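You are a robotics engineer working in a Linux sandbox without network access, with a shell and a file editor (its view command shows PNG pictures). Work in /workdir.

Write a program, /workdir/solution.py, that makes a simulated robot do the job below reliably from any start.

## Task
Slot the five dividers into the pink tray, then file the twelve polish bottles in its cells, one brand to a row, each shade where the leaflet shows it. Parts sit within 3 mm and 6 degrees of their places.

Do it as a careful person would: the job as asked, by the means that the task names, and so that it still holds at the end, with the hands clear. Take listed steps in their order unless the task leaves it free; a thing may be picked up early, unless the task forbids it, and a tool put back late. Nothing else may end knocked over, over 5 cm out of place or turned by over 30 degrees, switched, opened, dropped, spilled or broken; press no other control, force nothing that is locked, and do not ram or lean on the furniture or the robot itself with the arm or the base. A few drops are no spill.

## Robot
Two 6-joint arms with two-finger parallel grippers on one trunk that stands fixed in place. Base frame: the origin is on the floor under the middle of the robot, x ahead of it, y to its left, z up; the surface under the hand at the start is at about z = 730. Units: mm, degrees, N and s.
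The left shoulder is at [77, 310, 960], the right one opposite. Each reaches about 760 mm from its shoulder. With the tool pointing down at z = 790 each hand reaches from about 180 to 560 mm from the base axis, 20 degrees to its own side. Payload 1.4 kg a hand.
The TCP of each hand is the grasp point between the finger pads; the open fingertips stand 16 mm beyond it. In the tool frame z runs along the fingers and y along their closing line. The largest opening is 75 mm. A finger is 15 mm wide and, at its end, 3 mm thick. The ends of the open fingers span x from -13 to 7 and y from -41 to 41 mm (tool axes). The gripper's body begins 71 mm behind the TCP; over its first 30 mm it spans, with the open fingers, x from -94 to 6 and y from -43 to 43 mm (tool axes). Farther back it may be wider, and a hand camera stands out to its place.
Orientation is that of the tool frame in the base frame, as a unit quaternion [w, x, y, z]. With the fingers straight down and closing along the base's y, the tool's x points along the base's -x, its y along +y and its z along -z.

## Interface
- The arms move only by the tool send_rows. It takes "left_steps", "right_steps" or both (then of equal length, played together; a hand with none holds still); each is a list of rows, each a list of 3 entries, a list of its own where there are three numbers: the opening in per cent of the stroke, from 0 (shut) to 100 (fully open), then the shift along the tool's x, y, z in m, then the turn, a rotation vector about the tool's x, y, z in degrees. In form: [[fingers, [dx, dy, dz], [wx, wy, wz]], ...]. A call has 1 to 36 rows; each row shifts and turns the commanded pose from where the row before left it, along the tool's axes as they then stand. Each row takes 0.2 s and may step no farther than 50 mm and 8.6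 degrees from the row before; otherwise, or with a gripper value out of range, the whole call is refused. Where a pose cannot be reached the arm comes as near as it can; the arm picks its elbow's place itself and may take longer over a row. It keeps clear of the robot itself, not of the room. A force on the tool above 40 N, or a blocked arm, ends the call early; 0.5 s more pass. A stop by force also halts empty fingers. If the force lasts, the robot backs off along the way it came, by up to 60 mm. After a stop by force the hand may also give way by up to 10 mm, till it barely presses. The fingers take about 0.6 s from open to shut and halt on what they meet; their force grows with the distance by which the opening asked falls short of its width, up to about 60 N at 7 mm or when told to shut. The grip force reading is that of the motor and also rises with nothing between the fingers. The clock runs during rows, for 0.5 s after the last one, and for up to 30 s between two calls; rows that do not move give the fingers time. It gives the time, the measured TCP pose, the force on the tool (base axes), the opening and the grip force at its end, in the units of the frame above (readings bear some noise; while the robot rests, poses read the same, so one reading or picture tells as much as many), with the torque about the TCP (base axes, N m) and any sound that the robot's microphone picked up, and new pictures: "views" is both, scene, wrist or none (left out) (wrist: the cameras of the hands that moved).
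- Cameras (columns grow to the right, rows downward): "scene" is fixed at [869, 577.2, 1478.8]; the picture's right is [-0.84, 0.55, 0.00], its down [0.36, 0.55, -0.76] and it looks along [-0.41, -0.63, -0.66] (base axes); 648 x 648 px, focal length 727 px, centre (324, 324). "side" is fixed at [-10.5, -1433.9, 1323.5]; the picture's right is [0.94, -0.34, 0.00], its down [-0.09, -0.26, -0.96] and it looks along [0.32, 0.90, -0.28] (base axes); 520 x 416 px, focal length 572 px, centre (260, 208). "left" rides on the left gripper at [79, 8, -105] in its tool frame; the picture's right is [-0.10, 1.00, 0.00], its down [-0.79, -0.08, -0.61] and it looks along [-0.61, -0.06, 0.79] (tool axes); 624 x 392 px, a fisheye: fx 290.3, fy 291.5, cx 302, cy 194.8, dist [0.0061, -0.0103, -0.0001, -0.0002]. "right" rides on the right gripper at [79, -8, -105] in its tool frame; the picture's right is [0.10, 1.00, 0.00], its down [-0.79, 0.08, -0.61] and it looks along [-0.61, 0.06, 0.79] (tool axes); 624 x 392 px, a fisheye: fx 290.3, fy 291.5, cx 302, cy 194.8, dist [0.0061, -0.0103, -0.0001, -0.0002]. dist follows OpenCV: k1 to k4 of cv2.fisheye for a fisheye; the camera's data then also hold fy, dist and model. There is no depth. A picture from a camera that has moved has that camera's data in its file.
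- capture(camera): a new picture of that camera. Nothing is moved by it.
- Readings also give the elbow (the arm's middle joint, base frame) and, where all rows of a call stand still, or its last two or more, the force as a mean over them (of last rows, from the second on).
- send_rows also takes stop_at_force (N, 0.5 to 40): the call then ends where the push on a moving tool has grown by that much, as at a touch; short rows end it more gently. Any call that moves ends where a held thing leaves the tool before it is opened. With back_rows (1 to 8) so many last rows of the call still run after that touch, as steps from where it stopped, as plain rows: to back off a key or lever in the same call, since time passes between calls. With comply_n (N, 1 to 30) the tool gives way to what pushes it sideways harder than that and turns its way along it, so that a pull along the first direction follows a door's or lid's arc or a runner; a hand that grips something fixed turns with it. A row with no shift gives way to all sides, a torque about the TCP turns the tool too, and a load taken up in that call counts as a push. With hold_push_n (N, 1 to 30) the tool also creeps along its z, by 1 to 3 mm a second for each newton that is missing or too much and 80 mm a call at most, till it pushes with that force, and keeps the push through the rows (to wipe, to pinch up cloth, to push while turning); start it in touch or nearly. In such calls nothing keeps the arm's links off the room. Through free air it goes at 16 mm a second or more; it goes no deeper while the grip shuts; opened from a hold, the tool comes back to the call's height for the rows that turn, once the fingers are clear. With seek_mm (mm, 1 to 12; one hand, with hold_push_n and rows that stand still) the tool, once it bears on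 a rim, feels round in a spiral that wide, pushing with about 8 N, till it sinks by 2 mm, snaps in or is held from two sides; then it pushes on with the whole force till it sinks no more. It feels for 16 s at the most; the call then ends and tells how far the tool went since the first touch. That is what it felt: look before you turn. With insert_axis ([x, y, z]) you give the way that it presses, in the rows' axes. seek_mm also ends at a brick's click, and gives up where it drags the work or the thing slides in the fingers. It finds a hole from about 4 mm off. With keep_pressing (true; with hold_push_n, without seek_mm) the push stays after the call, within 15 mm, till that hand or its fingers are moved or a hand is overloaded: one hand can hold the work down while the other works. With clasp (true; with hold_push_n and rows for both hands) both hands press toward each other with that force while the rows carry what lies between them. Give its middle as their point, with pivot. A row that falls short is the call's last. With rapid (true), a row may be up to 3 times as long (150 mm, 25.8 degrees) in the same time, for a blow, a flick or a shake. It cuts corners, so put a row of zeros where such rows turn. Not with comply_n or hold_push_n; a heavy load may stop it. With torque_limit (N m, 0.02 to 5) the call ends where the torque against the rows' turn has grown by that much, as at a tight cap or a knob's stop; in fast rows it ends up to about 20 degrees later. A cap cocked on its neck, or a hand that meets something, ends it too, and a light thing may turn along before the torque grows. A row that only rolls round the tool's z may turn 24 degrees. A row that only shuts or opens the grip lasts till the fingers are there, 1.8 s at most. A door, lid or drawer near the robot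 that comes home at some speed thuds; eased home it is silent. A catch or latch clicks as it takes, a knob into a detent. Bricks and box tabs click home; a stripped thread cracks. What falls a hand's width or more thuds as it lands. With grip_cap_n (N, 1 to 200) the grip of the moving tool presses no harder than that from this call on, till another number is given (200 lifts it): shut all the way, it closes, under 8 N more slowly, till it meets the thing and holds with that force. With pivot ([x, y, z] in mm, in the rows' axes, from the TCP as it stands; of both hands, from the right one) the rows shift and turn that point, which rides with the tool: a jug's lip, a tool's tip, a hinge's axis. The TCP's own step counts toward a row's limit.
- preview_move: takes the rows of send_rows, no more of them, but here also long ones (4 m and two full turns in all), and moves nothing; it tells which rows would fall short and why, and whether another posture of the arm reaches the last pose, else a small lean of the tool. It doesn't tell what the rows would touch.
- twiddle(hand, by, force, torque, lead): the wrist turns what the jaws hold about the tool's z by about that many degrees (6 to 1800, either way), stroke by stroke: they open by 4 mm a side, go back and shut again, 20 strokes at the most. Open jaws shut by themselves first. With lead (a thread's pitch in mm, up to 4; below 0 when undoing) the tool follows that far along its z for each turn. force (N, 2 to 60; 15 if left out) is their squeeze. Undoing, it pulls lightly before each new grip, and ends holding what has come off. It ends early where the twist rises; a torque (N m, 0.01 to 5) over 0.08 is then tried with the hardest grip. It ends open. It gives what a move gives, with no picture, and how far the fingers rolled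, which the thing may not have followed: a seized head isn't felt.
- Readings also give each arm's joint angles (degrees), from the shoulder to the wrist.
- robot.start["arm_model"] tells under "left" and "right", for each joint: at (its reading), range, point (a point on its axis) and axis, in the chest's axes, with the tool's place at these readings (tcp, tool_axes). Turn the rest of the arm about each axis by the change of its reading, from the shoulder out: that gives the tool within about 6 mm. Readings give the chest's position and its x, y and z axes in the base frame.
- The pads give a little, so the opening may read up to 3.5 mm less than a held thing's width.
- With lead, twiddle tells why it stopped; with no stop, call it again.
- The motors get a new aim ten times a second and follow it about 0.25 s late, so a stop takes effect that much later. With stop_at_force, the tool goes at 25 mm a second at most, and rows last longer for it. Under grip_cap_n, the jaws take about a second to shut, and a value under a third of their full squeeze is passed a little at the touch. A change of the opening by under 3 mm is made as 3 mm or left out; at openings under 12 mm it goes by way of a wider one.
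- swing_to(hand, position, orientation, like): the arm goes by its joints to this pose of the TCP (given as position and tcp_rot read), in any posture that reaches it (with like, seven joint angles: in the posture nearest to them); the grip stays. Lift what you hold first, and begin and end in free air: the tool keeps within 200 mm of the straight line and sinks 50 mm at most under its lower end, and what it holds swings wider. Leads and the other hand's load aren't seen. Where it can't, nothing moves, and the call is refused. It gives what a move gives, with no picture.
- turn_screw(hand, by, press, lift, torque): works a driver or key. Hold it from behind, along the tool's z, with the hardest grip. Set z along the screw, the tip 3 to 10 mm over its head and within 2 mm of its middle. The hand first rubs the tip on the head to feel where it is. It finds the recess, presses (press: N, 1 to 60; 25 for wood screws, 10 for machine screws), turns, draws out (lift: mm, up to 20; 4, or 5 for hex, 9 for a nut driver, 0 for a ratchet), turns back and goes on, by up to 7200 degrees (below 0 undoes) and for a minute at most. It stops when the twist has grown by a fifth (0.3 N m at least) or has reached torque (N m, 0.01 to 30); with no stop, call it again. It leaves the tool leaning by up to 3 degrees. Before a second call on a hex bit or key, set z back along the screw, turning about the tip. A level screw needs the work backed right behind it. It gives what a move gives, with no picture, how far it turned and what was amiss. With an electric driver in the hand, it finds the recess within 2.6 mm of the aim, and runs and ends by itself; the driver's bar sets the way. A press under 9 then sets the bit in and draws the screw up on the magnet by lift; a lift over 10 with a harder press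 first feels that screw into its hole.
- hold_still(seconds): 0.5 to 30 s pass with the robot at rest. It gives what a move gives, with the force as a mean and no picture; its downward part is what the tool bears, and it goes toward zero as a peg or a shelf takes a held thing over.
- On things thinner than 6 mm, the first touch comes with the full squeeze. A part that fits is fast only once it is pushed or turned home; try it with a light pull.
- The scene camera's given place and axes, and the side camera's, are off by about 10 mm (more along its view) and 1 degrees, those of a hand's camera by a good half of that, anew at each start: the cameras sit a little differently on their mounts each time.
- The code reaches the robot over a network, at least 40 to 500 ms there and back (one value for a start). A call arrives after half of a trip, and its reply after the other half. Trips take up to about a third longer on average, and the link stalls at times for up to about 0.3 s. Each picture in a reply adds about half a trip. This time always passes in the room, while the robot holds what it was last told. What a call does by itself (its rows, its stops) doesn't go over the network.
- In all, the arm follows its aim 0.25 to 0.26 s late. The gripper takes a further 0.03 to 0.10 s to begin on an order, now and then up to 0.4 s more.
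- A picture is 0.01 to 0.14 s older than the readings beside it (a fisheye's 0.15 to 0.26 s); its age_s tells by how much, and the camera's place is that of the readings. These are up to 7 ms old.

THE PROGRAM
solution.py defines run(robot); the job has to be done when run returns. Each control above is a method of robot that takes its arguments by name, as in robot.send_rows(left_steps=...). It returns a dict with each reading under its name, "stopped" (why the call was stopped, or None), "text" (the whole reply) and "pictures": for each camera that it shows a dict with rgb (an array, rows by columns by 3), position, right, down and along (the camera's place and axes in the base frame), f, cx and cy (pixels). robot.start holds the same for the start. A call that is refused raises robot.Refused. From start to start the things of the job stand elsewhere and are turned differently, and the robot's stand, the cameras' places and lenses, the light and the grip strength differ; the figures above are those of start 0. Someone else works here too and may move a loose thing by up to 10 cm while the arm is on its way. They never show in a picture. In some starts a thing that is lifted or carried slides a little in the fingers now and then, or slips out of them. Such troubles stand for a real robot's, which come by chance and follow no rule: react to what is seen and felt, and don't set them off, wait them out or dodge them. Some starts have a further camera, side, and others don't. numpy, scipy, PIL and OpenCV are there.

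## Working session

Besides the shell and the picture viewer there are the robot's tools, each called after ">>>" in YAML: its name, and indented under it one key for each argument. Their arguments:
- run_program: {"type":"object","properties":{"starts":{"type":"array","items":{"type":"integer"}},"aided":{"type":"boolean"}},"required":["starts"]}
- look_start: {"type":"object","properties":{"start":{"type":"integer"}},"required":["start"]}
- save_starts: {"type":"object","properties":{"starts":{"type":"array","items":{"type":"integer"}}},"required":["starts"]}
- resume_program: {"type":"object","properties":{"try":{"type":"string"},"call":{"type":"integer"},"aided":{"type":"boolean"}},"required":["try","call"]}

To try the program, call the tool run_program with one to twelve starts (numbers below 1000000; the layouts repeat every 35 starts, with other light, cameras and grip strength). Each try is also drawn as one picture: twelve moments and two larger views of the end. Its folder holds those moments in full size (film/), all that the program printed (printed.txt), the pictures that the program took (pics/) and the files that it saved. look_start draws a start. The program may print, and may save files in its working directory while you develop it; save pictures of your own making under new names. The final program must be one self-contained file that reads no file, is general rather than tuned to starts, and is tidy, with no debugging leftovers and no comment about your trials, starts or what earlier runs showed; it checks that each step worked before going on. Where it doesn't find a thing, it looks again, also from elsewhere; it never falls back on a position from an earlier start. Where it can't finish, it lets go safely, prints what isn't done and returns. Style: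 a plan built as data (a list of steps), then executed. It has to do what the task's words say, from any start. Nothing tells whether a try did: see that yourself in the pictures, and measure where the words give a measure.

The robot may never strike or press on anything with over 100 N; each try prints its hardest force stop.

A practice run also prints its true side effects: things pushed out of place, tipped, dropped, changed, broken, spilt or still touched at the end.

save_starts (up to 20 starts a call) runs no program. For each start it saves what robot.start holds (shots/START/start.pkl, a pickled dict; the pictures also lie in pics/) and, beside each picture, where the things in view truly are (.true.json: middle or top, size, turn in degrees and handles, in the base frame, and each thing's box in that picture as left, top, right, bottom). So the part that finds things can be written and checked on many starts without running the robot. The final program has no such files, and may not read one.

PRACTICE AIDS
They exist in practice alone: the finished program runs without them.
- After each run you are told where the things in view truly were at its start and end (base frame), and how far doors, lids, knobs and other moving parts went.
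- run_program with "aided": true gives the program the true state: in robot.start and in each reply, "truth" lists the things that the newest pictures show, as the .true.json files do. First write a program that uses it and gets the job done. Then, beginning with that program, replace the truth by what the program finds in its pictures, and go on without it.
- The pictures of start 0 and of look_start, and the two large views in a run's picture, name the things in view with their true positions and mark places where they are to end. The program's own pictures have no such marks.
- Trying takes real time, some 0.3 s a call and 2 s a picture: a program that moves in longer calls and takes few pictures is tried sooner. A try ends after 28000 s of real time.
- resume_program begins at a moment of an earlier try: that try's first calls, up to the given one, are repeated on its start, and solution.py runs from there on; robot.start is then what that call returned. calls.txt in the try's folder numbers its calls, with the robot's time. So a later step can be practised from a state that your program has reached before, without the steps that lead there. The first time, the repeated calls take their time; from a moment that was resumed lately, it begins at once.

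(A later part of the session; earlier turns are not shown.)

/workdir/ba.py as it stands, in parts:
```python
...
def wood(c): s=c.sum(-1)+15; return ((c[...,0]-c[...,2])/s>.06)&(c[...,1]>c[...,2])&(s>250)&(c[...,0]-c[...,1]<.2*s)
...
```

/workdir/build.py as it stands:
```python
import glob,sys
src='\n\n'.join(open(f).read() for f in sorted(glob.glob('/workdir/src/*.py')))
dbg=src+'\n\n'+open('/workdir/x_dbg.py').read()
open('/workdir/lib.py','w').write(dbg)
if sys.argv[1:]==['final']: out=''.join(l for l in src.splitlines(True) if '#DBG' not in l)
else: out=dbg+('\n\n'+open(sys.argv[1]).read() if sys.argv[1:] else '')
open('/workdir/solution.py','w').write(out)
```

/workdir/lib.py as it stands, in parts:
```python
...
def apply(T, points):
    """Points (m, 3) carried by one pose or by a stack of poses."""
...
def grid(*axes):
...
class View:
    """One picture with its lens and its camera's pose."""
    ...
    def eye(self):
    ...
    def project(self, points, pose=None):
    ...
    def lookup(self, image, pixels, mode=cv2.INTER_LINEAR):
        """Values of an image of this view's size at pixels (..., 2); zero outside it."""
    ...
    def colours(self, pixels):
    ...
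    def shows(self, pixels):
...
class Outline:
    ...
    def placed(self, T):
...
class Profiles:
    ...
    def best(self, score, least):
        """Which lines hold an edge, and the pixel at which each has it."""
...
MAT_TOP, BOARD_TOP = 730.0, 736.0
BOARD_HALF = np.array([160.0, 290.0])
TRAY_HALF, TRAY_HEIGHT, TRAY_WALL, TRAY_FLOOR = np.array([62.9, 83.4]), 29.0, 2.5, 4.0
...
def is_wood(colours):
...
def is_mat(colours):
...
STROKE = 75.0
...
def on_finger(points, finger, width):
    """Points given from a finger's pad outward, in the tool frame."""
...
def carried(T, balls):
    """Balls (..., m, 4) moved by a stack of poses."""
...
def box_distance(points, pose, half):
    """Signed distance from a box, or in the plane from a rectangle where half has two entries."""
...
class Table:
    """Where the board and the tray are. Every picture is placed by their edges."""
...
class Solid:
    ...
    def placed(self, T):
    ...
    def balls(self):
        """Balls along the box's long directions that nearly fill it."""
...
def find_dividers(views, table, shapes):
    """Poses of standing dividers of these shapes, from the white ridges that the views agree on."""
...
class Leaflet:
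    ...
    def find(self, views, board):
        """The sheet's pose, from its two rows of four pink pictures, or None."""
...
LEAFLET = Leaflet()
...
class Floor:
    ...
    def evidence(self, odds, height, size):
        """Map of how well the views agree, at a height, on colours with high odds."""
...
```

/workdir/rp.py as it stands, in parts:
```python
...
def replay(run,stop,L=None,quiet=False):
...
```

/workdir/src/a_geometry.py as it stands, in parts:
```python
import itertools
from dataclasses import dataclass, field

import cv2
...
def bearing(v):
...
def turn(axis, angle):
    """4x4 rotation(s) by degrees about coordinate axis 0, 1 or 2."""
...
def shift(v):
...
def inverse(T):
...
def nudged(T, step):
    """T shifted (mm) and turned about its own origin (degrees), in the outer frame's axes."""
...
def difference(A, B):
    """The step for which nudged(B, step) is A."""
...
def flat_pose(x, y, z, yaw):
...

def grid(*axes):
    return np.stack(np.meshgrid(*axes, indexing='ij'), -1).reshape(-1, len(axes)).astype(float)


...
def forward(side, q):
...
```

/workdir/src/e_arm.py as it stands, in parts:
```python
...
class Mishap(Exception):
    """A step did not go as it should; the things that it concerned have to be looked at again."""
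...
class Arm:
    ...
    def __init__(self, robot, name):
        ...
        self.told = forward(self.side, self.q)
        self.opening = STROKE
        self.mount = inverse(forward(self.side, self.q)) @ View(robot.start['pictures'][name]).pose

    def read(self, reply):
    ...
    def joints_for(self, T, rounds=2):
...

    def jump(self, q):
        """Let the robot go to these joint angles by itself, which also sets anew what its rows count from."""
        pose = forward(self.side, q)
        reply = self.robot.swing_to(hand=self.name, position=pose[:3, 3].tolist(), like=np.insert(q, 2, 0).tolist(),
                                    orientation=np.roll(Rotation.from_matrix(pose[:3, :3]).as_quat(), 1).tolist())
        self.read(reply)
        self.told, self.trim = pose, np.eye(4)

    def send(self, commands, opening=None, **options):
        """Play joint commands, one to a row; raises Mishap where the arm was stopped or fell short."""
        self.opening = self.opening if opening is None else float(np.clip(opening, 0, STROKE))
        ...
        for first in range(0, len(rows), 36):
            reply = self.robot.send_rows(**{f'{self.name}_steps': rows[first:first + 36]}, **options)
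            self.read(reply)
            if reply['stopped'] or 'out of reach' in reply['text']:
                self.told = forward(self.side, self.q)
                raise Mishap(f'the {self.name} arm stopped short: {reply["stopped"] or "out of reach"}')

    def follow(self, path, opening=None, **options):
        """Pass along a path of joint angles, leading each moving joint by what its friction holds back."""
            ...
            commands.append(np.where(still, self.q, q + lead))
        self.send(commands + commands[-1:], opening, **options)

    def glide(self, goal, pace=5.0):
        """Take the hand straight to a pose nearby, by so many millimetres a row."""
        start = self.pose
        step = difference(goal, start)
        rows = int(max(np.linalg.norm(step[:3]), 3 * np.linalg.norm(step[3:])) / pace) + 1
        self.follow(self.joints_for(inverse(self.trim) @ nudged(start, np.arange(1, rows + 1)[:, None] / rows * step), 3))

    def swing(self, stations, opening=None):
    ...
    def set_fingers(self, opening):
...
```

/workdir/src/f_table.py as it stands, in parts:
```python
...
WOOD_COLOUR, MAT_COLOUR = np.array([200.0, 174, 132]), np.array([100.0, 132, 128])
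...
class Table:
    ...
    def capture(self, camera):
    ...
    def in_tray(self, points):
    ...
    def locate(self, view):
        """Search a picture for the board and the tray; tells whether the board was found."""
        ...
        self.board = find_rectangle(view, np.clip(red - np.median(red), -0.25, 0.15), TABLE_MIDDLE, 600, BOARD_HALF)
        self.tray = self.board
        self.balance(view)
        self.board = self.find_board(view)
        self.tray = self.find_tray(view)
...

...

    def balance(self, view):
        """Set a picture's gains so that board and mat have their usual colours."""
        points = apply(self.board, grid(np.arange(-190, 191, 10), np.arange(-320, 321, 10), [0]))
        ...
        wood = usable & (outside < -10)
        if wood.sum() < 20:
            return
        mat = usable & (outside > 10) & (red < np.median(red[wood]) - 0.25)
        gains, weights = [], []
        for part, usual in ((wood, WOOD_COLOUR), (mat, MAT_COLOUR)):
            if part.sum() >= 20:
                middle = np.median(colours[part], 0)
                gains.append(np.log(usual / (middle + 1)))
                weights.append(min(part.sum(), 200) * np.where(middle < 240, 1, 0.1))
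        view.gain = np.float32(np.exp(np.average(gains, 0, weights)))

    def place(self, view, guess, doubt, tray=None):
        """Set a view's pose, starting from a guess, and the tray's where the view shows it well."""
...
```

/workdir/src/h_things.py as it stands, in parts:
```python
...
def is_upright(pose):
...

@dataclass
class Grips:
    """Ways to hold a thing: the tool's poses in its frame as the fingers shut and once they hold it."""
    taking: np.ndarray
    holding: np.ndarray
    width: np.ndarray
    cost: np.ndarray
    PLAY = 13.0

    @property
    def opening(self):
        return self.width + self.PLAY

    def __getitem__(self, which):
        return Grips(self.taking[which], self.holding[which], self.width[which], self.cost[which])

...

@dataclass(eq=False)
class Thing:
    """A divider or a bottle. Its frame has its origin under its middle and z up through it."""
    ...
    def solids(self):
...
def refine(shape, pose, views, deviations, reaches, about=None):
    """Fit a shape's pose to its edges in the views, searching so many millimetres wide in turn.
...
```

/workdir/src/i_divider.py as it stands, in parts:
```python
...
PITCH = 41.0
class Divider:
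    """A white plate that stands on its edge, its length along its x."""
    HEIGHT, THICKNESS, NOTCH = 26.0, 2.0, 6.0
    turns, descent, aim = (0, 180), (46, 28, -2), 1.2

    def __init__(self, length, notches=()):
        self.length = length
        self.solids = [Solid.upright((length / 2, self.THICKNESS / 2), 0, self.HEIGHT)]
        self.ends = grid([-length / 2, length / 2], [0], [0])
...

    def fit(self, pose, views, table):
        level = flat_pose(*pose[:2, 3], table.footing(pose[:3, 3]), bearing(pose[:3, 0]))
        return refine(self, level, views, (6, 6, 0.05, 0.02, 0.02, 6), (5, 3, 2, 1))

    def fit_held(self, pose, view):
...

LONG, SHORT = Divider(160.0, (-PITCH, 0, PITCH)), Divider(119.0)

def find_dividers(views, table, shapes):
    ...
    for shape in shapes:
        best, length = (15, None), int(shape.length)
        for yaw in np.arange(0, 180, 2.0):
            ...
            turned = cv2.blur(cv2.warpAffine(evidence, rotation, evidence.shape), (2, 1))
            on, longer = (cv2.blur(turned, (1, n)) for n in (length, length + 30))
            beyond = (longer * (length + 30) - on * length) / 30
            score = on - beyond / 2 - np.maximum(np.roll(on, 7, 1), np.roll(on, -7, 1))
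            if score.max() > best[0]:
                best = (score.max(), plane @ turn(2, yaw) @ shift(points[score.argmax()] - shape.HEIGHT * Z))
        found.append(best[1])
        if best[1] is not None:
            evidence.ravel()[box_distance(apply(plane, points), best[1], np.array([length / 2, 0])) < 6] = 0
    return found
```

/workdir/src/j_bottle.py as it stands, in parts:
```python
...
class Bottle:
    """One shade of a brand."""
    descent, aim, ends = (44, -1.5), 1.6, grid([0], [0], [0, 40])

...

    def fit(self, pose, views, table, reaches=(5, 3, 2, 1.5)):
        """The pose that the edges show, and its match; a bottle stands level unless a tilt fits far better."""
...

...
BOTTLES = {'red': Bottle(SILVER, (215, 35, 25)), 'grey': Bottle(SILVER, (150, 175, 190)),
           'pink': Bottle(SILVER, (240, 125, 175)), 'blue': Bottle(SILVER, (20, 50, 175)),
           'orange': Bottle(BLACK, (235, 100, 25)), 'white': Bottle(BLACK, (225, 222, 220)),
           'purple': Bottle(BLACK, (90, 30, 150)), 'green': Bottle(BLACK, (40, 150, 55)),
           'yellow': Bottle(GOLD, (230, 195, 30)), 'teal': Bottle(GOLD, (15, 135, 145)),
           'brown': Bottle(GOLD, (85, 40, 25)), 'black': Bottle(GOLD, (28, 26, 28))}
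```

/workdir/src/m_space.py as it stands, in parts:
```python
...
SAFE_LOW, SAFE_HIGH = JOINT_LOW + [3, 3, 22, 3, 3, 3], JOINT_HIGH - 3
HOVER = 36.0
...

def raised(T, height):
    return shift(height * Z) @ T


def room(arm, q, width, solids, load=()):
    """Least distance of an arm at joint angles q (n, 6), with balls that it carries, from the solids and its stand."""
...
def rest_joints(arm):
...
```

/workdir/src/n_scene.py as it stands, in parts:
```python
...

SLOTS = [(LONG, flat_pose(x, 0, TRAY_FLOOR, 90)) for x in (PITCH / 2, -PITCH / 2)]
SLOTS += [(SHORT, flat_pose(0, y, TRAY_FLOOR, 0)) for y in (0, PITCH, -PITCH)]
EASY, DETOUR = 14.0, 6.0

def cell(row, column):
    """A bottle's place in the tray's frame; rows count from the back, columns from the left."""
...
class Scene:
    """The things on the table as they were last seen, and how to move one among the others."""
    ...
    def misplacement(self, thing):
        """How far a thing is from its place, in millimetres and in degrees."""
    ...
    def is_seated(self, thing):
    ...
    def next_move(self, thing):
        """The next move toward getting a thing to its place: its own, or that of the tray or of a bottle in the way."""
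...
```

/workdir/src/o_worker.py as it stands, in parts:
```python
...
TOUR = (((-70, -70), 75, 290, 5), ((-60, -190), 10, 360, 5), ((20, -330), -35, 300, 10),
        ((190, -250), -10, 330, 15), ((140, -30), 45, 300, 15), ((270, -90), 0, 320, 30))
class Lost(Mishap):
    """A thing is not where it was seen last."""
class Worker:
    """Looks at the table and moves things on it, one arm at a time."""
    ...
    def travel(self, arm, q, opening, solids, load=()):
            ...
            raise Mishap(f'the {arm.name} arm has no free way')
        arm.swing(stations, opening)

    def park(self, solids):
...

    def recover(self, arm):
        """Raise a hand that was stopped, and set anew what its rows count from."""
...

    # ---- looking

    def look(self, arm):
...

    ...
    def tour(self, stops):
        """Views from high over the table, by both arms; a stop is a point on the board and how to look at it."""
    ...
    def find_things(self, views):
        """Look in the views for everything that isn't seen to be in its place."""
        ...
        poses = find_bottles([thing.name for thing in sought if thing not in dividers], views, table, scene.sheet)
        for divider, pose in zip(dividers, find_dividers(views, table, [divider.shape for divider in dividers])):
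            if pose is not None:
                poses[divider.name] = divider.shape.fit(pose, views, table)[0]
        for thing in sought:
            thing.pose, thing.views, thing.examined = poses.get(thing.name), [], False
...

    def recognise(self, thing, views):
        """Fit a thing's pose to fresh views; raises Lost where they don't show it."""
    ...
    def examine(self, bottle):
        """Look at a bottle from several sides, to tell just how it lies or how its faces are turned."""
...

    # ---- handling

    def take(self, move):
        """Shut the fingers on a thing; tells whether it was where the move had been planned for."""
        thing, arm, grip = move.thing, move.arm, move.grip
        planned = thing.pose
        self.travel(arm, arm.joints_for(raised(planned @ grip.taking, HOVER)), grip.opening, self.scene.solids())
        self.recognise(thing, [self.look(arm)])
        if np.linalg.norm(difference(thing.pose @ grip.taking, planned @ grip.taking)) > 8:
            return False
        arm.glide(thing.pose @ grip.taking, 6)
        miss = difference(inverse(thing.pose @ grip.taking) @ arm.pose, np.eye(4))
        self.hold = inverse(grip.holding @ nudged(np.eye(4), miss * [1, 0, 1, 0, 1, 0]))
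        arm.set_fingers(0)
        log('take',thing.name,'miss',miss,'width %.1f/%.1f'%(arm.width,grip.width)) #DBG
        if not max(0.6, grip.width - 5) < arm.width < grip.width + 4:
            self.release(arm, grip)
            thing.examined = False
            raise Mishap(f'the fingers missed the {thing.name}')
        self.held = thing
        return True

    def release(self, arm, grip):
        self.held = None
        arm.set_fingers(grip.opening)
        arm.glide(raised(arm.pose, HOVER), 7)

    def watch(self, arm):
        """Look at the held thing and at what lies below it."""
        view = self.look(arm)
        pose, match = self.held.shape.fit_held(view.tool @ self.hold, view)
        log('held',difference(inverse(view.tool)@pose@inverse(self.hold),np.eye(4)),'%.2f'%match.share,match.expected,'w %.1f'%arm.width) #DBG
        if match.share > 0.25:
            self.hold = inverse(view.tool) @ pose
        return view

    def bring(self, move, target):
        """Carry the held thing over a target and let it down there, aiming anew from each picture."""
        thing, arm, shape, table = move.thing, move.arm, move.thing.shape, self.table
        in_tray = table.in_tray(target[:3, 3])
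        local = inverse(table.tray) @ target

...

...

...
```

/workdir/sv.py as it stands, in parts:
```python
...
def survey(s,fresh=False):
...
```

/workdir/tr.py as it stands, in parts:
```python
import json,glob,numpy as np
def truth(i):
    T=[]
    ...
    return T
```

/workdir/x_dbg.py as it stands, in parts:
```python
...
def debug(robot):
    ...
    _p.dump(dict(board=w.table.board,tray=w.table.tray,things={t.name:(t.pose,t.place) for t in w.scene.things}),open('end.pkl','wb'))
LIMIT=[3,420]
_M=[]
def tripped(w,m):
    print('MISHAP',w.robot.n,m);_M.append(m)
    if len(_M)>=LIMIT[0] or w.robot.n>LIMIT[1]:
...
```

View /workdir/v/a.png

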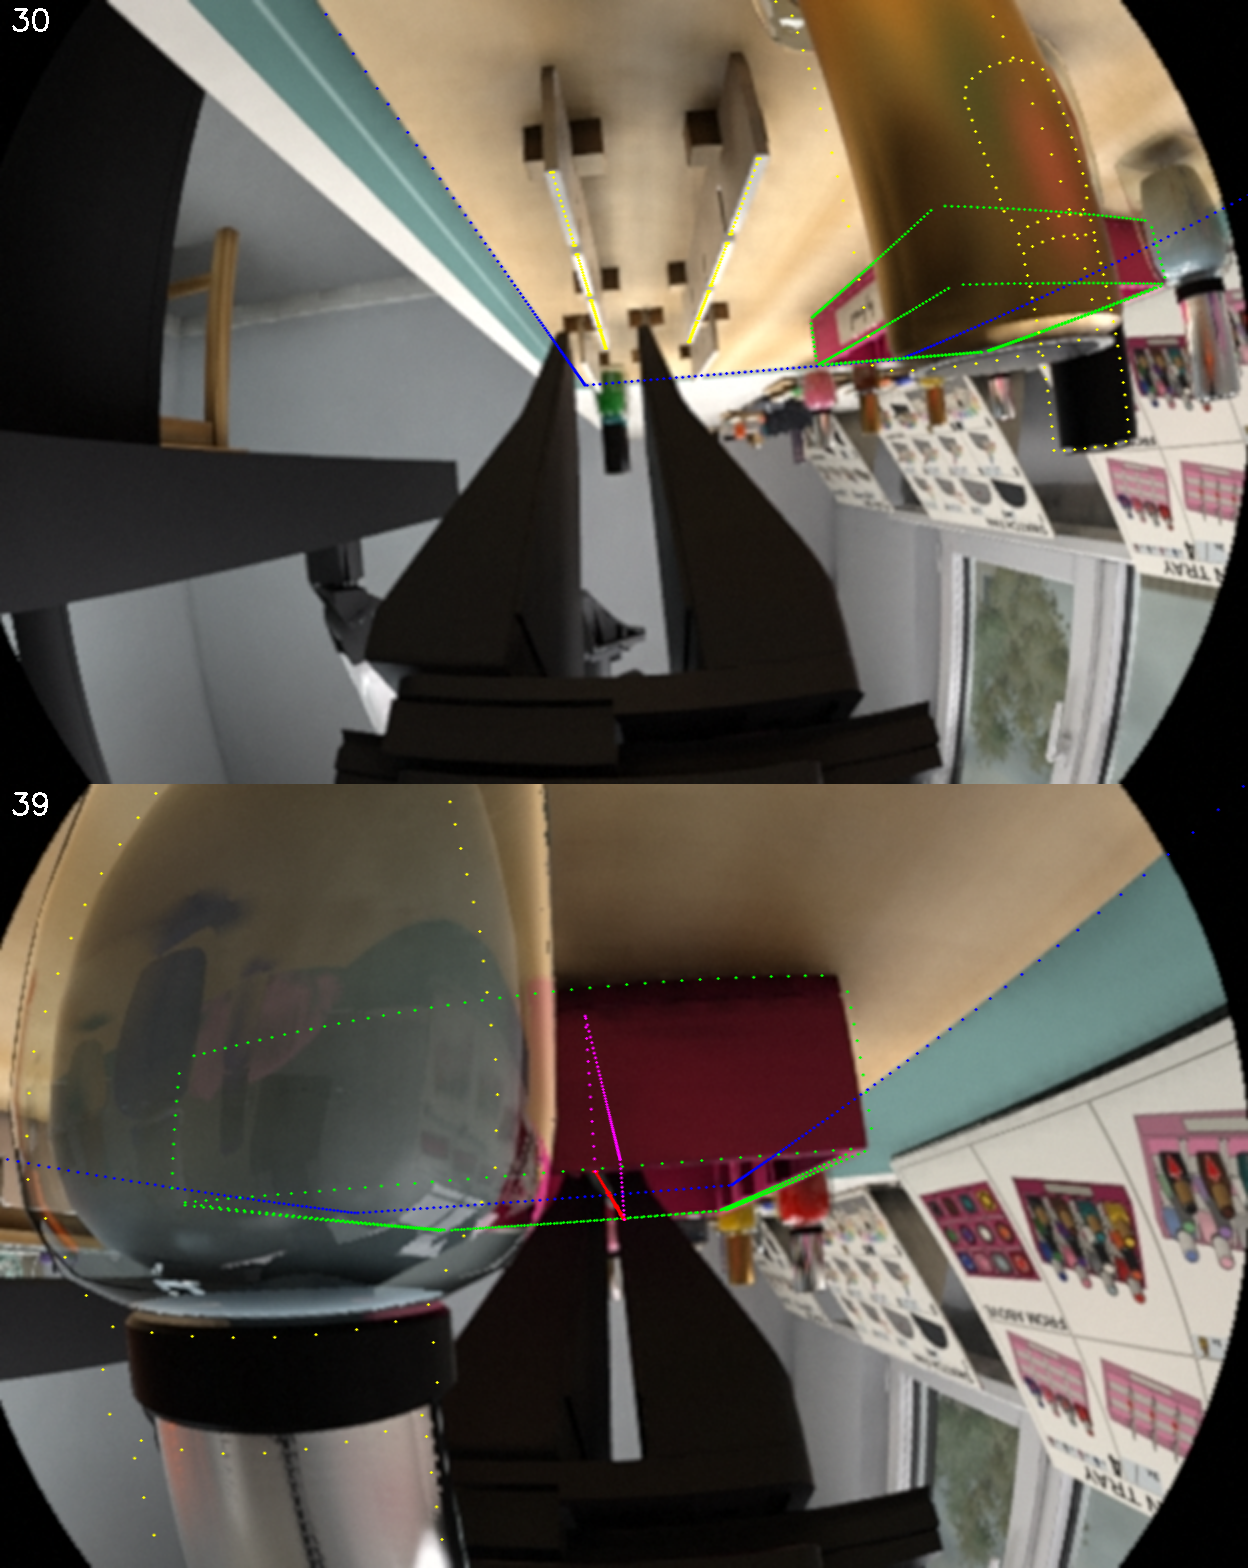

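```bash
cd /workdir && cat > t62.py <<'E'
from rp import *
import lib as L
from lib import *
f=L.Table.place_by_hand
def g(s,view,arm,q):
    v=f(s,view,arm,q)
    P=apply(s.board,grid(np.arange(-190,241,10),np.arange(-320,321,10),[-6]));o=box_distance(P,s.board,BOARD_HALF);px=v.project(P);c=v.lookup(v.rgb,px);ok=v.shows(px)
    m=ok&(o>10)&is_mat(c*np.float32([.9,.95,.95]));wd=ok&(o<-10)&is_wood(c*np.float32([.9,.95,.95]))
    fp=v.project(apply(v.tool,np.vstack([on_finger([[7,8,-30],[7,10,-40]],k,arm.width) for k in(-1,1)])))
    print(s.robot.n,arm.name,np.round(v.gain*100),'mat',m.sum(),np.median(c[m],0) if m.any() else 0,'wood',wd.sum(),np.median(c[wd],0) if wd.any() else 0,'finger',v.lookup(v.rgb,fp).mean(0),'mean',v.rgb[v.rgb.max(-1)>8].mean(0));return v
L.Table.place_by_hand=g
w=replay('022_start0',63,L,True)
E
python3 t62.py
```

```text
14 left [77. 79. 78.] mat 294 [124.  163.5 157. ] wood 831 [229. 197. 157.] finger [21.5 19.  17.2] mean [139.7 127.6 118. ]
14 left [84. 85. 84.] mat 388 [118. 155. 149.] wood 1185 [223. 191. 147.] finger [17.8 17.8 17.2] mean [135.3 125.7 116.4]
14 left [94. 96. 95.] mat 281 [107. 142. 137.] wood 217 [212. 180. 136.] finger [35. 31. 29.] mean [119.1 110.4 105.8]
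14 left [88. 89. 89.] mat 365 [117. 154. 148.] wood 84 [231.  197.  147.5] finger [30.2 23.8 21. ] mean [131.  123.1 120.4]
14 left [83. 84. 84.] mat 369 [115. 150. 145.] wood 568 [244.  209.  160.5] finger [28.8 22.  17.8] mean [140.2 126.6 122.1]
14 left [81. 82. 82.] mat 345 [115. 151. 145.] wood 60 [254.  214.  168.5] finger [34.8 22.5 20.2] mean [132.3 125.6 122.4]
27 right [ 89.  97. 101.] mat 304 [116. 144. 137.] wood 801 [220. 174. 125.] finger [37.8 32.8 29.2] mean [127.9 105.3  95.9]
27 right [86. 93. 95.] mat 435 [116. 144. 136.] wood 1206 [228. 181. 131.] finger [20.2 18.5 17.5] mean [154.8 136.6 124.2]
27 right [86. 90. 91.] mat 297 [116. 144. 136.] wood 240 [245.  195.  147.5] finger [29.5 22.5 20.2] mean [166.8 151.2 140.3]
27 right [84. 90. 90.] mat 345 [117. 146. 138.] wood 62 [246.5 200.5 152.5] finger [36.  25.  21.2] mean [152.8 136.9 128.7]
27 right [ 89.  97. 100.] mat 396 [115. 142. 135.] wood 488 [227. 179. 128.] finger [41.2 30.5 22.2] mean [144.5 117.4 111.1]
27 right [ 90.  98. 100.] mat 374 [106. 132. 125.] wood 61 [231. 184. 133.] finger [39.5 26.  21.5] mean [132.1 118.  112.7]
30 left [105. 108. 101.] mat 43 [125. 160. 155.] wood 696 [200.  175.5 141. ] finger [24.8 21.  14.8] mean [109.  100.8  89.3]
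35 left [103.  98.  86.] mat 229 [115. 151. 145.] wood 294 [217.  184.5 148. ] finger [25.5 17.  14.5] mean [128.7 112.  109.1]
37 left [123. 124. 106.] mat 228 [127. 164. 158.] wood 190 [180.5 152.5 121. ] finger [26.2 17.5 14.8] mean [126.2 110.7 104.8]
39 left [241. 240. 191.] mat 203 [115. 146. 142.] wood 102 [125.5  99.   78. ] finger [16.2 10.   8.2] mean [99.2 89.2 81. ]
42 left [217. 226. 178.] mat 229 [127. 161. 155.] wood 93 [124. 102.  77.] finger [20.8 12.8 11.2] mean [110.6  99.   90.8]
45 left [227. 229. 183.] mat 223 [122. 155. 150.] wood 101 [124. 102.  76.] finger [19.  12.   9.8] mean [106.4  95.3  86.8]
48 left [117. 123. 105.] mat 223 [114. 149. 144.] wood 227 [194. 159. 126.] finger [25.8 17.  14.5] mean [122.3 105.4 101.4]
51 right [ 97. 109. 111.] mat 159 [120. 148. 140.] wood 502 [206. 164. 118.] finger [41.2 29.2 21.8] mean [129.5 104.7  94.8]
56 right [83. 91. 96.] mat 312 [121. 150. 141.] wood 514 [246. 193. 138.] finger [45.8 29.2 25. ] mean [139.8 106.6 103.7]
58 right [ 90. 100. 105.] mat 306 [112. 139. 132.] wood 494 [228. 179. 128.] finger [42.  25.  21.2] mean [128.7  94.2  92.1]
61 right [ 92. 101. 107.] mat 307 [111. 137. 130.] wood 499 [225. 176. 125.] finger [41.5 24.2 20.5] mean [127.4  93.2  90.6]
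63 right [ 90. 102. 104.] mat 278 [116.  143.  135.5] wood 426 [236. 183. 131.] finger [43.5 23.5 21.2] mean [131.   93.4  92.1]
```

```bash
cd /workdir && python3 - <<'E'
def sub(p,a,b):
    s=open(p).read();assert s.count(a)==1,(p,a,s.count(a));open(p,'w').write(s.replace(a,b))
sub('src/a_geometry.py',"import itertools\nfrom dataclasses","import itertools\nfrom contextlib import suppress\nfrom dataclasses")
sub('src/m_space.py','''def raised(T, height):
    return shift(height * Z) @ T


''','')
sub('src/a_geometry.py','''def grid(*axes):''','''def raised(T, height):
    return shift(height * Z) @ T


def grid(*axes):''')
# balance
sub('src/f_table.py','''    def balance(self, view):
        """Set a picture's gains so that board and mat have their usual colours."""''','''    def balance(self, view, earlier):
        """Set a picture's gains so that board and mat have their usual colours, keeping near its camera's earlier gains."""''')
sub('src/f_table.py','''        if wood.sum() < 20:
            return
        mat = usable & (outside > 10) & (red < np.median(red[wood]) - 0.25)
        gains, weights = [], []
        for part, usual in ((wood, WOOD_COLOUR), (mat, MAT_COLOUR)):
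            if part.sum() >= 20:
                middle = np.median(colours[part], 0)
                gains.append(np.log(usual / (middle + 1)))
                weights.append(min(part.sum(), 200) * np.where(middle < 240, 1, 0.1))
        view.gain = np.float32(np.exp(np.average(gains, 0, weights)))
''','''        if wood.sum() >= 20:
            mat = usable & (outside > 10) & (red < np.median(red[wood]) - 0.25)
            gains, weights = [], []
            for part, usual in ((wood, WOOD_COLOUR), (mat, MAT_COLOUR)):
                if part.sum() >= 20:
                    middle = np.median(colours[part], 0)
                    gains.append(np.log(usual / (middle + 1)))
                    weights.append(min(part.sum(), 200) * np.where(middle < 240, 1, 0.1))
            earlier.append(np.average(gains, 0, weights))
        if earlier:
            usual = np.median(earlier[:16], 0)
            view.gain = np.float32(np.exp(usual + np.clip(np.mean(earlier[-1] - usual), -0.08, 0.08)))
''')
sub('src/f_table.py',"        self.tray = self.board\n        self.balance(view)","        self.tray = self.board\n        self.balance(view, [])")
s=open('src/f_table.py').read();s=s.replace("self.balance(view)\n","self.balance(view, arm.gains)\n");open('src/f_table.py','w').write(s)
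# arm
sub('src/e_arm.py',"        self.opening = STROKE\n","        self.opening, self.adrift, self.gains = STROKE, False, []\n")
sub('src/e_arm.py','''        reply = self.robot.swing_to(hand=self.name, position=pose[:3, 3].tolist(), like=np.insert(q, 2, 0).tolist(),
                                    orientation=np.roll(Rotation.from_matrix(pose[:3, :3]).as_quat(), 1).tolist())
        self.read(reply)
        self.told, self.trim = pose, np.eye(4)
''','''        self.order(self.robot.swing_to, hand=self.name, position=pose[:3, 3].tolist(), like=np.insert(q, 2, 0).tolist(),
                   orientation=np.roll(Rotation.from_matrix(pose[:3, :3]).as_quat(), 1).tolist())
        self.told, self.trim, self.adrift = pose, np.eye(4), False
''')
sub('src/e_arm.py','''    def jump(self, q):''','''    def order(self, control, **arguments):
        """Call one of the robot's controls; raises Mishap where the arm was refused, was stopped or fell short."""
        try:
            reply = control(**arguments)
            self.read(reply)
            trouble = reply['stopped'] or 'out of reach' in reply['text'] and 'out of reach'
        except self.robot.Refused as refusal:
            trouble = str(refusal)
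        if trouble:
            self.told, self.adrift = forward(self.side, self.q), True
            raise Mishap(f'the {self.name} arm stopped short: {trouble}')

    def jump(self, q):''')
sub('src/e_arm.py','''    def send(self, commands, opening=None, **options):
        """Play joint commands, one to a row; raises Mishap where the arm was stopped or fell short."""''','''    def send(self, commands, opening=None):
        """Play joint commands, one to a row."""''')
sub('src/e_arm.py','''            reply = self.robot.send_rows(**{f'{self.name}_steps': rows[first:first + 36]}, **options)
            self.read(reply)
            if reply['stopped'] or 'out of reach' in reply['text']:
                self.told = forward(self.side, self.q)
                raise Mishap(f'the {self.name} arm stopped short: {reply["stopped"] or "out of reach"}')
''','''            self.order(self.robot.send_rows, **{f'{self.name}_steps': rows[first:first + 36]})
''')
sub('src/e_arm.py',"    def follow(self, path, opening=None, **options):","    def follow(self, path, opening=None):")
sub('src/e_arm.py',"opening, **options)\n","opening)\n")
sub('src/e_arm.py','''    def glide(self, goal, pace=5.0):
        """Take the hand straight to a pose nearby, by so many millimetres a row."""
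        start = self.pose
        step = difference(goal, start)
        rows = int(max(np.linalg.norm(step[:3]), 3 * np.linalg.norm(step[3:])) / pace) + 1
        self.follow(self.joints_for(inverse(self.trim) @ nudged(start, np.arange(1, rows + 1)[:, None] / rows * step), 3))
''','''    def glide(self, *goals, pace):
        """Take the hand straight through poses nearby, by so many millimetres a row."""
        path = [self.pose]
        for goal in goals:
            step = difference(goal, path[-1])
            rows = int(max(np.linalg.norm(step[:3]), 3 * np.linalg.norm(step[3:])) / pace) + 1
            path += list(nudged(path[-1], np.arange(1, rows + 1)[:, None] / rows * step))
        self.follow(self.joints_for(inverse(self.trim) @ np.array(path[1:]), 3))
''')
# things
sub('src/h_things.py','''@dataclass(eq=False)
class Thing:''','''@dataclass
class Stage:
    """A part of a held thing's way down: poses to pass through, how near the last it must get along its axes, and
    whether a picture has to show that."""
    poses: list
    tolerance: tuple
    seen: bool = True


def way_down(place, tolerance=(6, 6, 6)):
    return [Stage([raised(place, 44)], (14, 14, 14)), Stage([raised(place, 33), raised(place, -1.5)], tolerance)]


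@dataclass(eq=False)
class Thing:''')
sub('src/i_divider.py','''    turns, descent, aim = (0, 180), (46, 28, -2), 1.2

    def __init__(self, length, notches=()):
        self.length = length
''','''    turns = (0, 180)

    def __init__(self, length, slots, notches=()):
        self.length, self.slots = length, slots
''')
sub('src/i_divider.py','''    def fit(self, pose, views, table):
        level''','''    def way_in(self, place, grip):
        """The near end dips into its slot first and nudges the tray along, so that the far end clears the rim."""
        flip, half = turn(2, 180 * (grip.holding[0, 0] > 0)), self.length / 2

        def over(ahead, height, rise):
            return place @ flip @ shift([ahead - half, 0, height]) @ turn(1, -np.degrees(rise / self.length)) @ shift(half * X) @ flip

        return [Stage([over(11, 44, 8)], (14, 14, 14)), Stage([over(4.2, 29, 8)], (2.4, 1.4, 4)),
                Stage([over(-2.6, 17.5, 8), over(-2.6, 13, 4)], (6, 5, 4), False), Stage([over(-2, -2, 0)], (6, 5, 6), False)]

    def fit(self, pose, views, table):
        """The pose that the edges show, and its match; in a slot a divider can only be too high, elsewhere it is level."""
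        for slot in (table.tray @ slot @ turn(2, k) for slot in self.slots for k in self.turns):
            if np.abs(apply(pose, self.ends) - apply(slot, self.ends)).max() < 8:
                return refine(self, slot, views, (0.7, 0.7, 3, 0.02, 2, 0.3), (5, 3, 2, 1))
        level''')
sub('src/i_divider.py',"LONG, SHORT = Divider(160.0, (-PITCH, 0, PITCH)), Divider(119.0)",
"""LONG = Divider(160.0, [flat_pose(x, 0, TRAY_FLOOR, 90) for x in (PITCH / 2, -PITCH / 2)], (-PITCH, 0, PITCH))
SHORT = Divider(119.0, [flat_pose(0, y, TRAY_FLOOR, 0) for y in (0, PITCH, -PITCH)])""")
sub('src/i_divider.py','''            on, longer = (cv2.blur(turned, (1, n)) for n in (length, length + 30))
            beyond = (longer * (length + 30) - on * length) / 30
            score = on - beyond / 2 - np.maximum(np.roll(on, 7, 1), np.roll(on, -7, 1))
''','''            on, piece = (cv2.blur(turned, (1, n)) for n in (length, 15))
            within, beyond = ([np.roll(piece, side * (length // 2 + out), 0) for side in (-1, 1)] for out in (-8, 8))
            score = np.minimum(on, 2 * np.minimum(*within)) - sum(beyond) / 4 - np.maximum(np.roll(on, 7, 1), np.roll(on, -7, 1))
''')
sub('src/j_bottle.py',"    descent, aim, ends = (44, -1.5), 1.6, grid([0], [0], [0, 40])","    ends = grid([0], [0], [0, 40])")
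sub('src/j_bottle.py','''    def fit(self, pose, views, table, reaches''','''    def way_in(self, place, grip):
        return way_down(place, (1.8, 1.8, 6))

    def fit(self, pose, views, table, reaches''')
sub('src/n_scene.py','''SLOTS = [(LONG, flat_pose(x, 0, TRAY_FLOOR, 90)) for x in (PITCH / 2, -PITCH / 2)]
SLOTS += [(SHORT, flat_pose(0, y, TRAY_FLOOR, 0)) for y in (0, PITCH, -PITCH)]
''','')
s=open('src/o_worker.py').read()
a=s.index('    def recover(self, arm):');b=s.index('    # ---- looking')
s=s[:a]+'''    def recover(self, mishap):
        """Raise a hand that was stopped, and set anew what its rows count from."""
        print('Trouble:', mishap)
        tripped(self,mishap) #DBG
        for arm in self.arms:
            if arm.adrift:
                with suppress(Mishap):
                    arm.glide(raised(arm.pose, HOVER), pace=8)
                with suppress(Mishap):
                    arm.jump(np.clip(arm.q, SAFE_LOW, SAFE_HIGH))

'''+s[b:]
s=s[:s.index('    # ---- handling')]+'''    # ---- handling

    def grasps(self, move):
        return max(0.6, move.grip.width - 5) < move.arm.width < move.grip.width + 4

    def take(self, move):
        """Shut the fingers on a thing; tells whether it was where the move had been planned for."""
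        thing, arm, grip = move.thing, move.arm, move.grip
        planned = thing.pose @ grip.taking
        self.travel(arm, arm.joints_for(raised(planned, HOVER)), grip.opening, self.scene.solids())
        self.recognise(thing, [self.look(arm)])
        goal = thing.pose @ grip.taking
        if np.linalg.norm(difference(goal, planned)) > 8:
            return False
        arm.glide(raised(goal, HOVER / 2), goal, pace=6)
        miss = difference(inverse(goal) @ arm.pose, np.eye(4))
        self.hold = inverse(grip.holding @ nudged(np.eye(4), miss * [1, 0, 1, 0, 1, 0]))
        arm.set_fingers(0)
        log('take',thing.name,'miss',miss,'width %.1f/%.1f'%(arm.width,grip.width)) #DBG
        if not self.grasps(move):
            self.release(move)
            thing.examined = False
            raise Mishap(f'the fingers missed the {thing.name}')
        self.held = thing
        return True

    def release(self, move):
        self.held = None
        move.arm.set_fingers(move.grip.opening)
        move.arm.glide(raised(move.arm.pose, HOVER), pace=7)

    def watch(self, arm):
        """Look at the held thing and at what lies below it."""
        view = self.look(arm)
        pose, match = self.held.shape.fit_held(view.tool @ self.hold, view)
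        log('held',difference(inverse(view.tool)@pose@inverse(self.hold),np.eye(4)),'%.2f'%match.share,match.expected,'w %.1f'%arm.width) #DBG
        if match.share > 0.25:
            self.hold = inverse(view.tool) @ pose
        return view

    def way_to(self, move, place):
        """A function that gives the held thing's stages down to a place; those in the tray go along with it."""
        table, local = self.table, inverse(self.table.tray) @ place
        if table.in_tray(place[:3, 3]):
            return lambda: move.thing.shape.way_in(table.tray @ local, move.grip)
        return lambda: way_down(place)

    def miss(self, arm, stage):
        """How far the held thing's ends are from where a stage ends, along the axes of that pose."""
        ends = self.held.shape.ends
        return apply(inverse(stage.poses[-1]) @ arm.pose @ self.hold, ends) - ends

    def bring(self, move, way):
        """Carry the held thing over a place and let it down there, aiming anew from each picture."""
        thing, arm = move.thing, move.arm
        load = [carried(self.hold, solid.balls()) for solid in thing.shape.solids]
        for _ in range(3):
            self.travel(arm, arm.joints_for(way()[0].poses[-1] @ inverse(self.hold)), 0, self.scene.solids(thing), load)
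            self.watch(arm)
            log('over',self.miss(arm,way()[0]).ravel()) #DBG
            if np.all(np.abs(self.miss(arm, way()[0])) < way()[0].tolerance):
                break
        else:
            raise Mishap(f'the {thing.name} could not be brought over its place')
        drift = np.zeros(3)
        for attempt in range(5):
            for k in range(1, len(way())):
                arm.glide(*(way()[k].poses @ shift(-drift) @ inverse(self.hold)), pace=4)
                if way()[k].seen:
                    self.watch(arm)
                miss = self.miss(arm, way()[k])
                log('down',k,miss.ravel()) #DBG
                if np.linalg.norm(miss / way()[k].tolerance, axis=1).max() > 1 + 0.12 * attempt:
                    drift += way()[k].seen * np.clip(miss.mean(0) / 2, -1, 1) * [1, 1, 0]
                    break
            else:
                return
            arm.glide(raised(arm.pose, way()[0].poses[-1][2, 3] - (arm.pose @ self.hold)[2, 3]), pace=7)
            if not way()[k].seen:
                self.watch(arm)
        raise Mishap(f'the {thing.name} would not go in')

    def draw_tray(self, move):
        if self.take(move):
            move.arm.glide(move.target @ inverse(self.hold), pace=3)
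            pose = move.arm.pose @ self.hold
            self.table.tray = flat_pose(*pose[:2, 3], BOARD_TOP, bearing(pose[:3, 0]))
            self.release(move)
            self.look(move.arm)

    def carry(self, move):
        """Take a thing to its target, or else back to where it was, and see how it came to rest."""
        thing, arm = move.thing, move.arm
        onward = self.way_to(move, move.target)
        if not self.take(move):
            return
        for way in (onward, onward, self.way_to(move, thing.pose)):
            try:
                if (arm.pose @ self.hold)[2, 3] < thing.pose[2, 3] + HOVER / 2:
                    arm.glide(raised(arm.pose, HOVER), pace=7)
                self.bring(move, way)
                break
            except Mishap as mishap:
                self.recover(mishap)
            if not self.grasps(move):
                self.held = thing.pose = None
                raise Lost(f'the {thing.name} slipped out of the fingers')
        thing.pose, thing.views = arm.pose @ self.hold, []
        self.release(move)
        self.recognise(thing, [self.look(arm)])
        thing.examined = self.table.in_tray(thing.middle)

    # ---- the steps of the job; each tells whether it was seen to have worked

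    def put_in_place(self, thing):
        """Move a thing, and what is in its way, till it is seen to be in its place."""
        for _ in range(12):
            if self.scene.is_seated(thing):
                log('SEATED',thing.name,np.array(self.scene.misplacement(thing))) #DBG
                return True
            try:
                if thing.pose is None:
                    self.find_things(self.tour(TOUR))
                    continue
                if isinstance(thing.shape, Bottle) and not thing.examined and not (is_upright(thing.pose) and len(thing.shape.turns) > 4):
                    self.examine(thing)
                move = self.scene.next_move(thing)
                if move is None:
                    return False
                log('MOVE',move.thing.name,move.arm.name,'%.1f'%move.cost,'grip',move.grip.holding[:3,3],move.grip.holding[:3,2],'to',move.target[:3,3],move.target[:3,2]) #DBG
                (self.draw_tray if move.thing is self.scene.tray else self.carry)(move)
            except Mishap as mishap:
                self.recover(mishap)
        return False

    def get_ready(self):
        for arm in sorted(self.arms, key=lambda arm: -arm.side * arm.pose[1, 3]):
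            arm.jump(rest_joints(arm))
        if not self.table.locate(View(self.robot.start['pictures']['scene'])):
            self.table.locate(self.table.capture('scene'))
        views = self.tour(TOUR)
        scene = self.scene = Scene(self.table, self.arms)
        scene.sheet = LEAFLET.find(views, self.table.board)
        rows = LEAFLET.read(views, scene.sheet)
        slots = [(shape, slot) for shape in (LONG, SHORT) for slot in shape.slots]
        scene.things = [Thing(f'divider {k + 1}', shape, place=place) for k, (shape, place) in enumerate(slots)]
        for row, names in enumerate(rows):
            columns = sorted(range(4), key=lambda column: abs((self.table.tray @ cell(row, column))[1, 3]))
            scene.things += [Thing(names[column], BOTTLES[names[column]], place=cell(row, column)) for column in columns]
        self.find_things(views)
        scene.feet = [foot.placed(thing.pose) for thing in scene.things[:len(slots)] if thing.pose is not None for foot in thing.shape.feet]


def run(robot):
    robot = debug(robot) #DBG
    worker = Worker(robot)
    worker.get_ready()
    for thing in worker.scene.things:
        if not worker.put_in_place(thing):
            print('Not done:', thing.name)
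    worker.park(worker.scene.solids())
    finish(worker) #DBG
'''
open('src/o_worker.py','w').write(s)
sub('x_dbg.py',"print('MISHAP',w.robot.n,m);_M.append(m)","log('MISHAP',m);_M.append(m)")
sub('x_dbg.py',"LIMIT=[3,420]","LIMIT=[3,520]")
E
python3 build.py; cat sv.py | head -40; cat t54.py
```

```text
import pickle,glob,os
from lib import *
from rec import calls
from tr import truth
class Rb:
    def __init__(s,st): s.start=st
def have(): return sorted({int(p.split('start')[1]) for p in glob.glob('runs/01[789]_start*')+glob.glob('runs/02[01]_start*') if os.path.exists(p+'/calls.pkl')})
def survey(s,fresh=False):
    f=f'cache/sv{s}.pkl'
    if fresh or not os.path.exists(f):
        os.makedirs('cache',exist_ok=True)
        C=calls(sorted(glob.glob(f'runs/01[789]_start{s}/calls.pkl')+glob.glob(f'runs/02[01]_start{s}/calls.pkl'))[-1]);st=next(C)[2];A={h:Arm(Rb(st),h) for h in SIDES};tb=Table(None);raw={h:[] for h in SIDES};V=[]
        scene=View(st['pictures']['scene']);scene.h='scene';tb.locate(scene)
        for n,kw,r in C:
            if n=='capture':
                c=kw['camera'];v=View(r['pictures'][c])
                if c=='scene': tb.locate(v);v.h='scene';scene=v
                else: raw[c].append((v,A[c].link.copy()))
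            else:
                for h in SIDES:
                    if h+'_steps' in kw or kw.get('hand')==h: A[h].read(r)
        for h,a in A.items():
            a.mount=fit_mount([v for v,q in raw[h]],a.mount)
            for v,q in raw[h]: tb.place_by_hand(v,a,q);v.h=h;V.append(v)
            a.robot=None
        pickle.dump((tb,V+[scene],list(A.values())),open(f,'wb'))
    tb,V,A=pickle.load(open(f,'rb'))
    T=truth(s%35);o=np.array(min(t['centre'] for t in T if t['name']=='long divider'))
    M=tb.board@inverse(shift([o[0]+125,o[1]-85,BOARD_TOP]))
    for t in T: t['c']=apply(M,np.array(t['centre']));t['y']=t['yaw']+bearing(M[:3,0])
    return tb,V,A,T
if __name__=='__main__':
    for s in have():
        tb,V,A,T=survey(s,True);print(s,' '.join('%s%.2f/%.2f'%('' if getattr(v,'placed',1) else '!',v.match['board'].share,v.match['tray'].share) for v in V),tb.board[:2,3].round(),bearing(tb.board[:3,0]).round(1))
from t48 import *
from mont import mont
from dbg import dots
ims=[];lab=[]
def crop(v,c,B,poses):
    p=v.project(c);r=55*v.scale_at(c);k=90/r
    M=np.array([[k,0,90-k*p[0]],[0,k,90-k*p[1]]]);im=cv2.warpAffine(np.uint8(np.clip(v.rgb*v.gain,0,255))[...,::-1],M,(180,180),flags=cv2.INTER_CUBIC)
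    for T,col in poses:
        o=B.outline(apply(inverse(T),v.eye),3);dots(im,v.project(apply(T,o.points))@M[:,:2].T+M[:,2],col,1,1)
    return im
if __name__=='__main__':
  for a in sys.argv[1:]:
    s,n=a.split(',');s=int(s)
    tb,V,A,T=survey(s);t=truths(s)[n];V=V[:-1];B=BOTTLES[n];lf=LEAFLET.find(V,tb.board)
    P=shift(t['c'])@turn(2,np.arange(0,360,5.))@turn(1,t['tilt'])@shift(-B.brand.height/2*Z);L=likeness(B,P,V);T0=P[L.argmax()]
    T1,m=fit_bottle(B,T0,V,tb.board,(5,3,2,1.5))
    fl=Floor(V,tb.board,lf);sp=fl.lying_spots(B) if t['tilt']>20 else fl.standing_spots(B);d=np.linalg.norm(sp[:,:2]-apply(T0,24*Z)[:2],axis=1)
    ch=[lying_poses(B,q,tb.board) if t['tilt']>20 else standing_poses(q,tb.board) for q in sp];sc=[likeness(B,c,V) for c in ch]
    k=d.argmin();G=ch[k][sc[k].argmax()];G1,gm=fit_bottle(B,G,V,tb.board,(5,3,2,1.5))
    print(a,'truth like %.2f -> %.2f share %.2f'%(L.max(),likeness(B,T1[None],V)[0],m.share),'spots',d.round(),np.array([x.max() for x in sc]),'guess',difference(G,T0).round(),'-> %.2f %.2f'%(likeness(B,G1[None],V)[0],gm.share))
    W=sorted([v for v in V if v.shows(v.project(t['c']))],key=lambda v:-v.scale_at(t['c']))[:4]
    for v in W+[W[-1]]*(4-len(W)): ims.append(crop(v,t['c'],B,[(T1,(0,255,0)),(G,(0,0,255))]));lab.append(a)
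  mont(ims,8,'v/a.png',lab)
```

```bash
cd /workdir && rm -f runs/021_start*/calls.pkl && sed -i "s/02\[01\]/020/g" sv.py && export OMP_NUM_THREADS=1 OPENBLAS_NUM_THREADS=1 && cat > t63.py <<'E'
from sv import *
np.set_printoptions(precision=1,suppress=True,linewidth=200)
for s in have()[::3]:
    tb,V,A,T=survey(s,True);V=[v for v in V[:-1] if v.placed]
    sh=[LONG,LONG,LONG,SHORT,SHORT,SHORT,SHORT];P=find_dividers(V,tb,sh);out=[]
    for q,p in zip(sh,P):
        if p is None: out.append('-');continue
        p,m=q.fit(p,V,tb);out.append('%.1f/%.2f'%(min(np.linalg.norm(t['c'][:2]-p[:2,3]) for t in T if 'divider' in t['name']),m.share))
    print(s,len(V),out)
E
python3 t63.py
```

```text
0 10 ['0.6/0.92', '0.5/0.83', '-', '0.9/0.95', '0.7/0.95', '0.8/0.94', '-']
3 10 ['0.4/0.92', '0.5/0.95', '20.6/0.64', '0.5/0.96', '0.3/0.95', '-', '-']
6 10 ['0.5/0.96', '0.8/0.94', '218.9/0.43', '0.6/0.97', '0.3/0.96', '0.6/0.97', '-']
9 12 ['0.4/0.90', '0.3/0.90', '-', '0.3/0.96', '0.4/0.92', '0.6/0.91', '-']
12 10 ['0.1/0.96', '0.2/0.95', '-', '0.4/0.95', '1.0/0.96', '0.4/0.96', '-']
16 12 ['0.4/0.91', '0.3/0.90', '-', '0.7/0.94', '0.8/0.95', '0.6/0.95', '-']
20 10 ['0.4/0.96', '0.5/0.93', '-', '0.1/0.95', '0.6/0.95', '0.6/0.96', '-']
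25 12 ['0.6/0.96', '0.5/0.96', '28.0/0.58', '0.2/0.96', '0.1/0.94', '-', '-']
29 10 ['0.4/0.96', '0.5/0.94', '-', '0.2/0.94', '0.3/0.90', '0.1/0.95', '-']
33 12 ['0.6/0.95', '0.4/0.95', '-', '0.3/0.95', '0.3/0.97', '0.3/0.95', '-']
```

```bash
cd /workdir && cat > ed.py <<'E'
def sub(p,a,b):
    p=p if '/' in p or p.startswith('x_') else 'src/'+p
    s=open(p).read();assert s.count(a)==1,(p,a,s.count(a));open(p,'w').write(s.replace(a,b))
E
python3 - <<'E'
from ed import sub
sub('i_divider.py','''        found.append(best[1])
        if best[1] is not None:
            evidence.ravel()[box_distance(apply(plane, points), best[1], np.array([length / 2, 0])) < 6] = 0
''','''        pose, match = shape.fit(best[1], views, table)
        found.append(pose if match.share > 0.7 else None)
        if match.share > 0.7:
            evidence.ravel()[box_distance(apply(plane, points), pose, np.array([length / 2, 0])) < 6] = 0
''')
sub('i_divider.py',"best, length = (15, None), int","best, length = (-np.inf, None), int")
sub('o_worker.py','''        for divider, pose in zip(dividers, find_dividers(views, table, [divider.shape for divider in dividers])):
            if pose is not None:
                poses[divider.name] = divider.shape.fit(pose, views, table)[0]
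''','''        poses.update(zip([divider.name for divider in dividers], find_dividers(views, table, [divider.shape for divider in dividers])))
''')
E
python3 build.py
```

```text
(no output)
```

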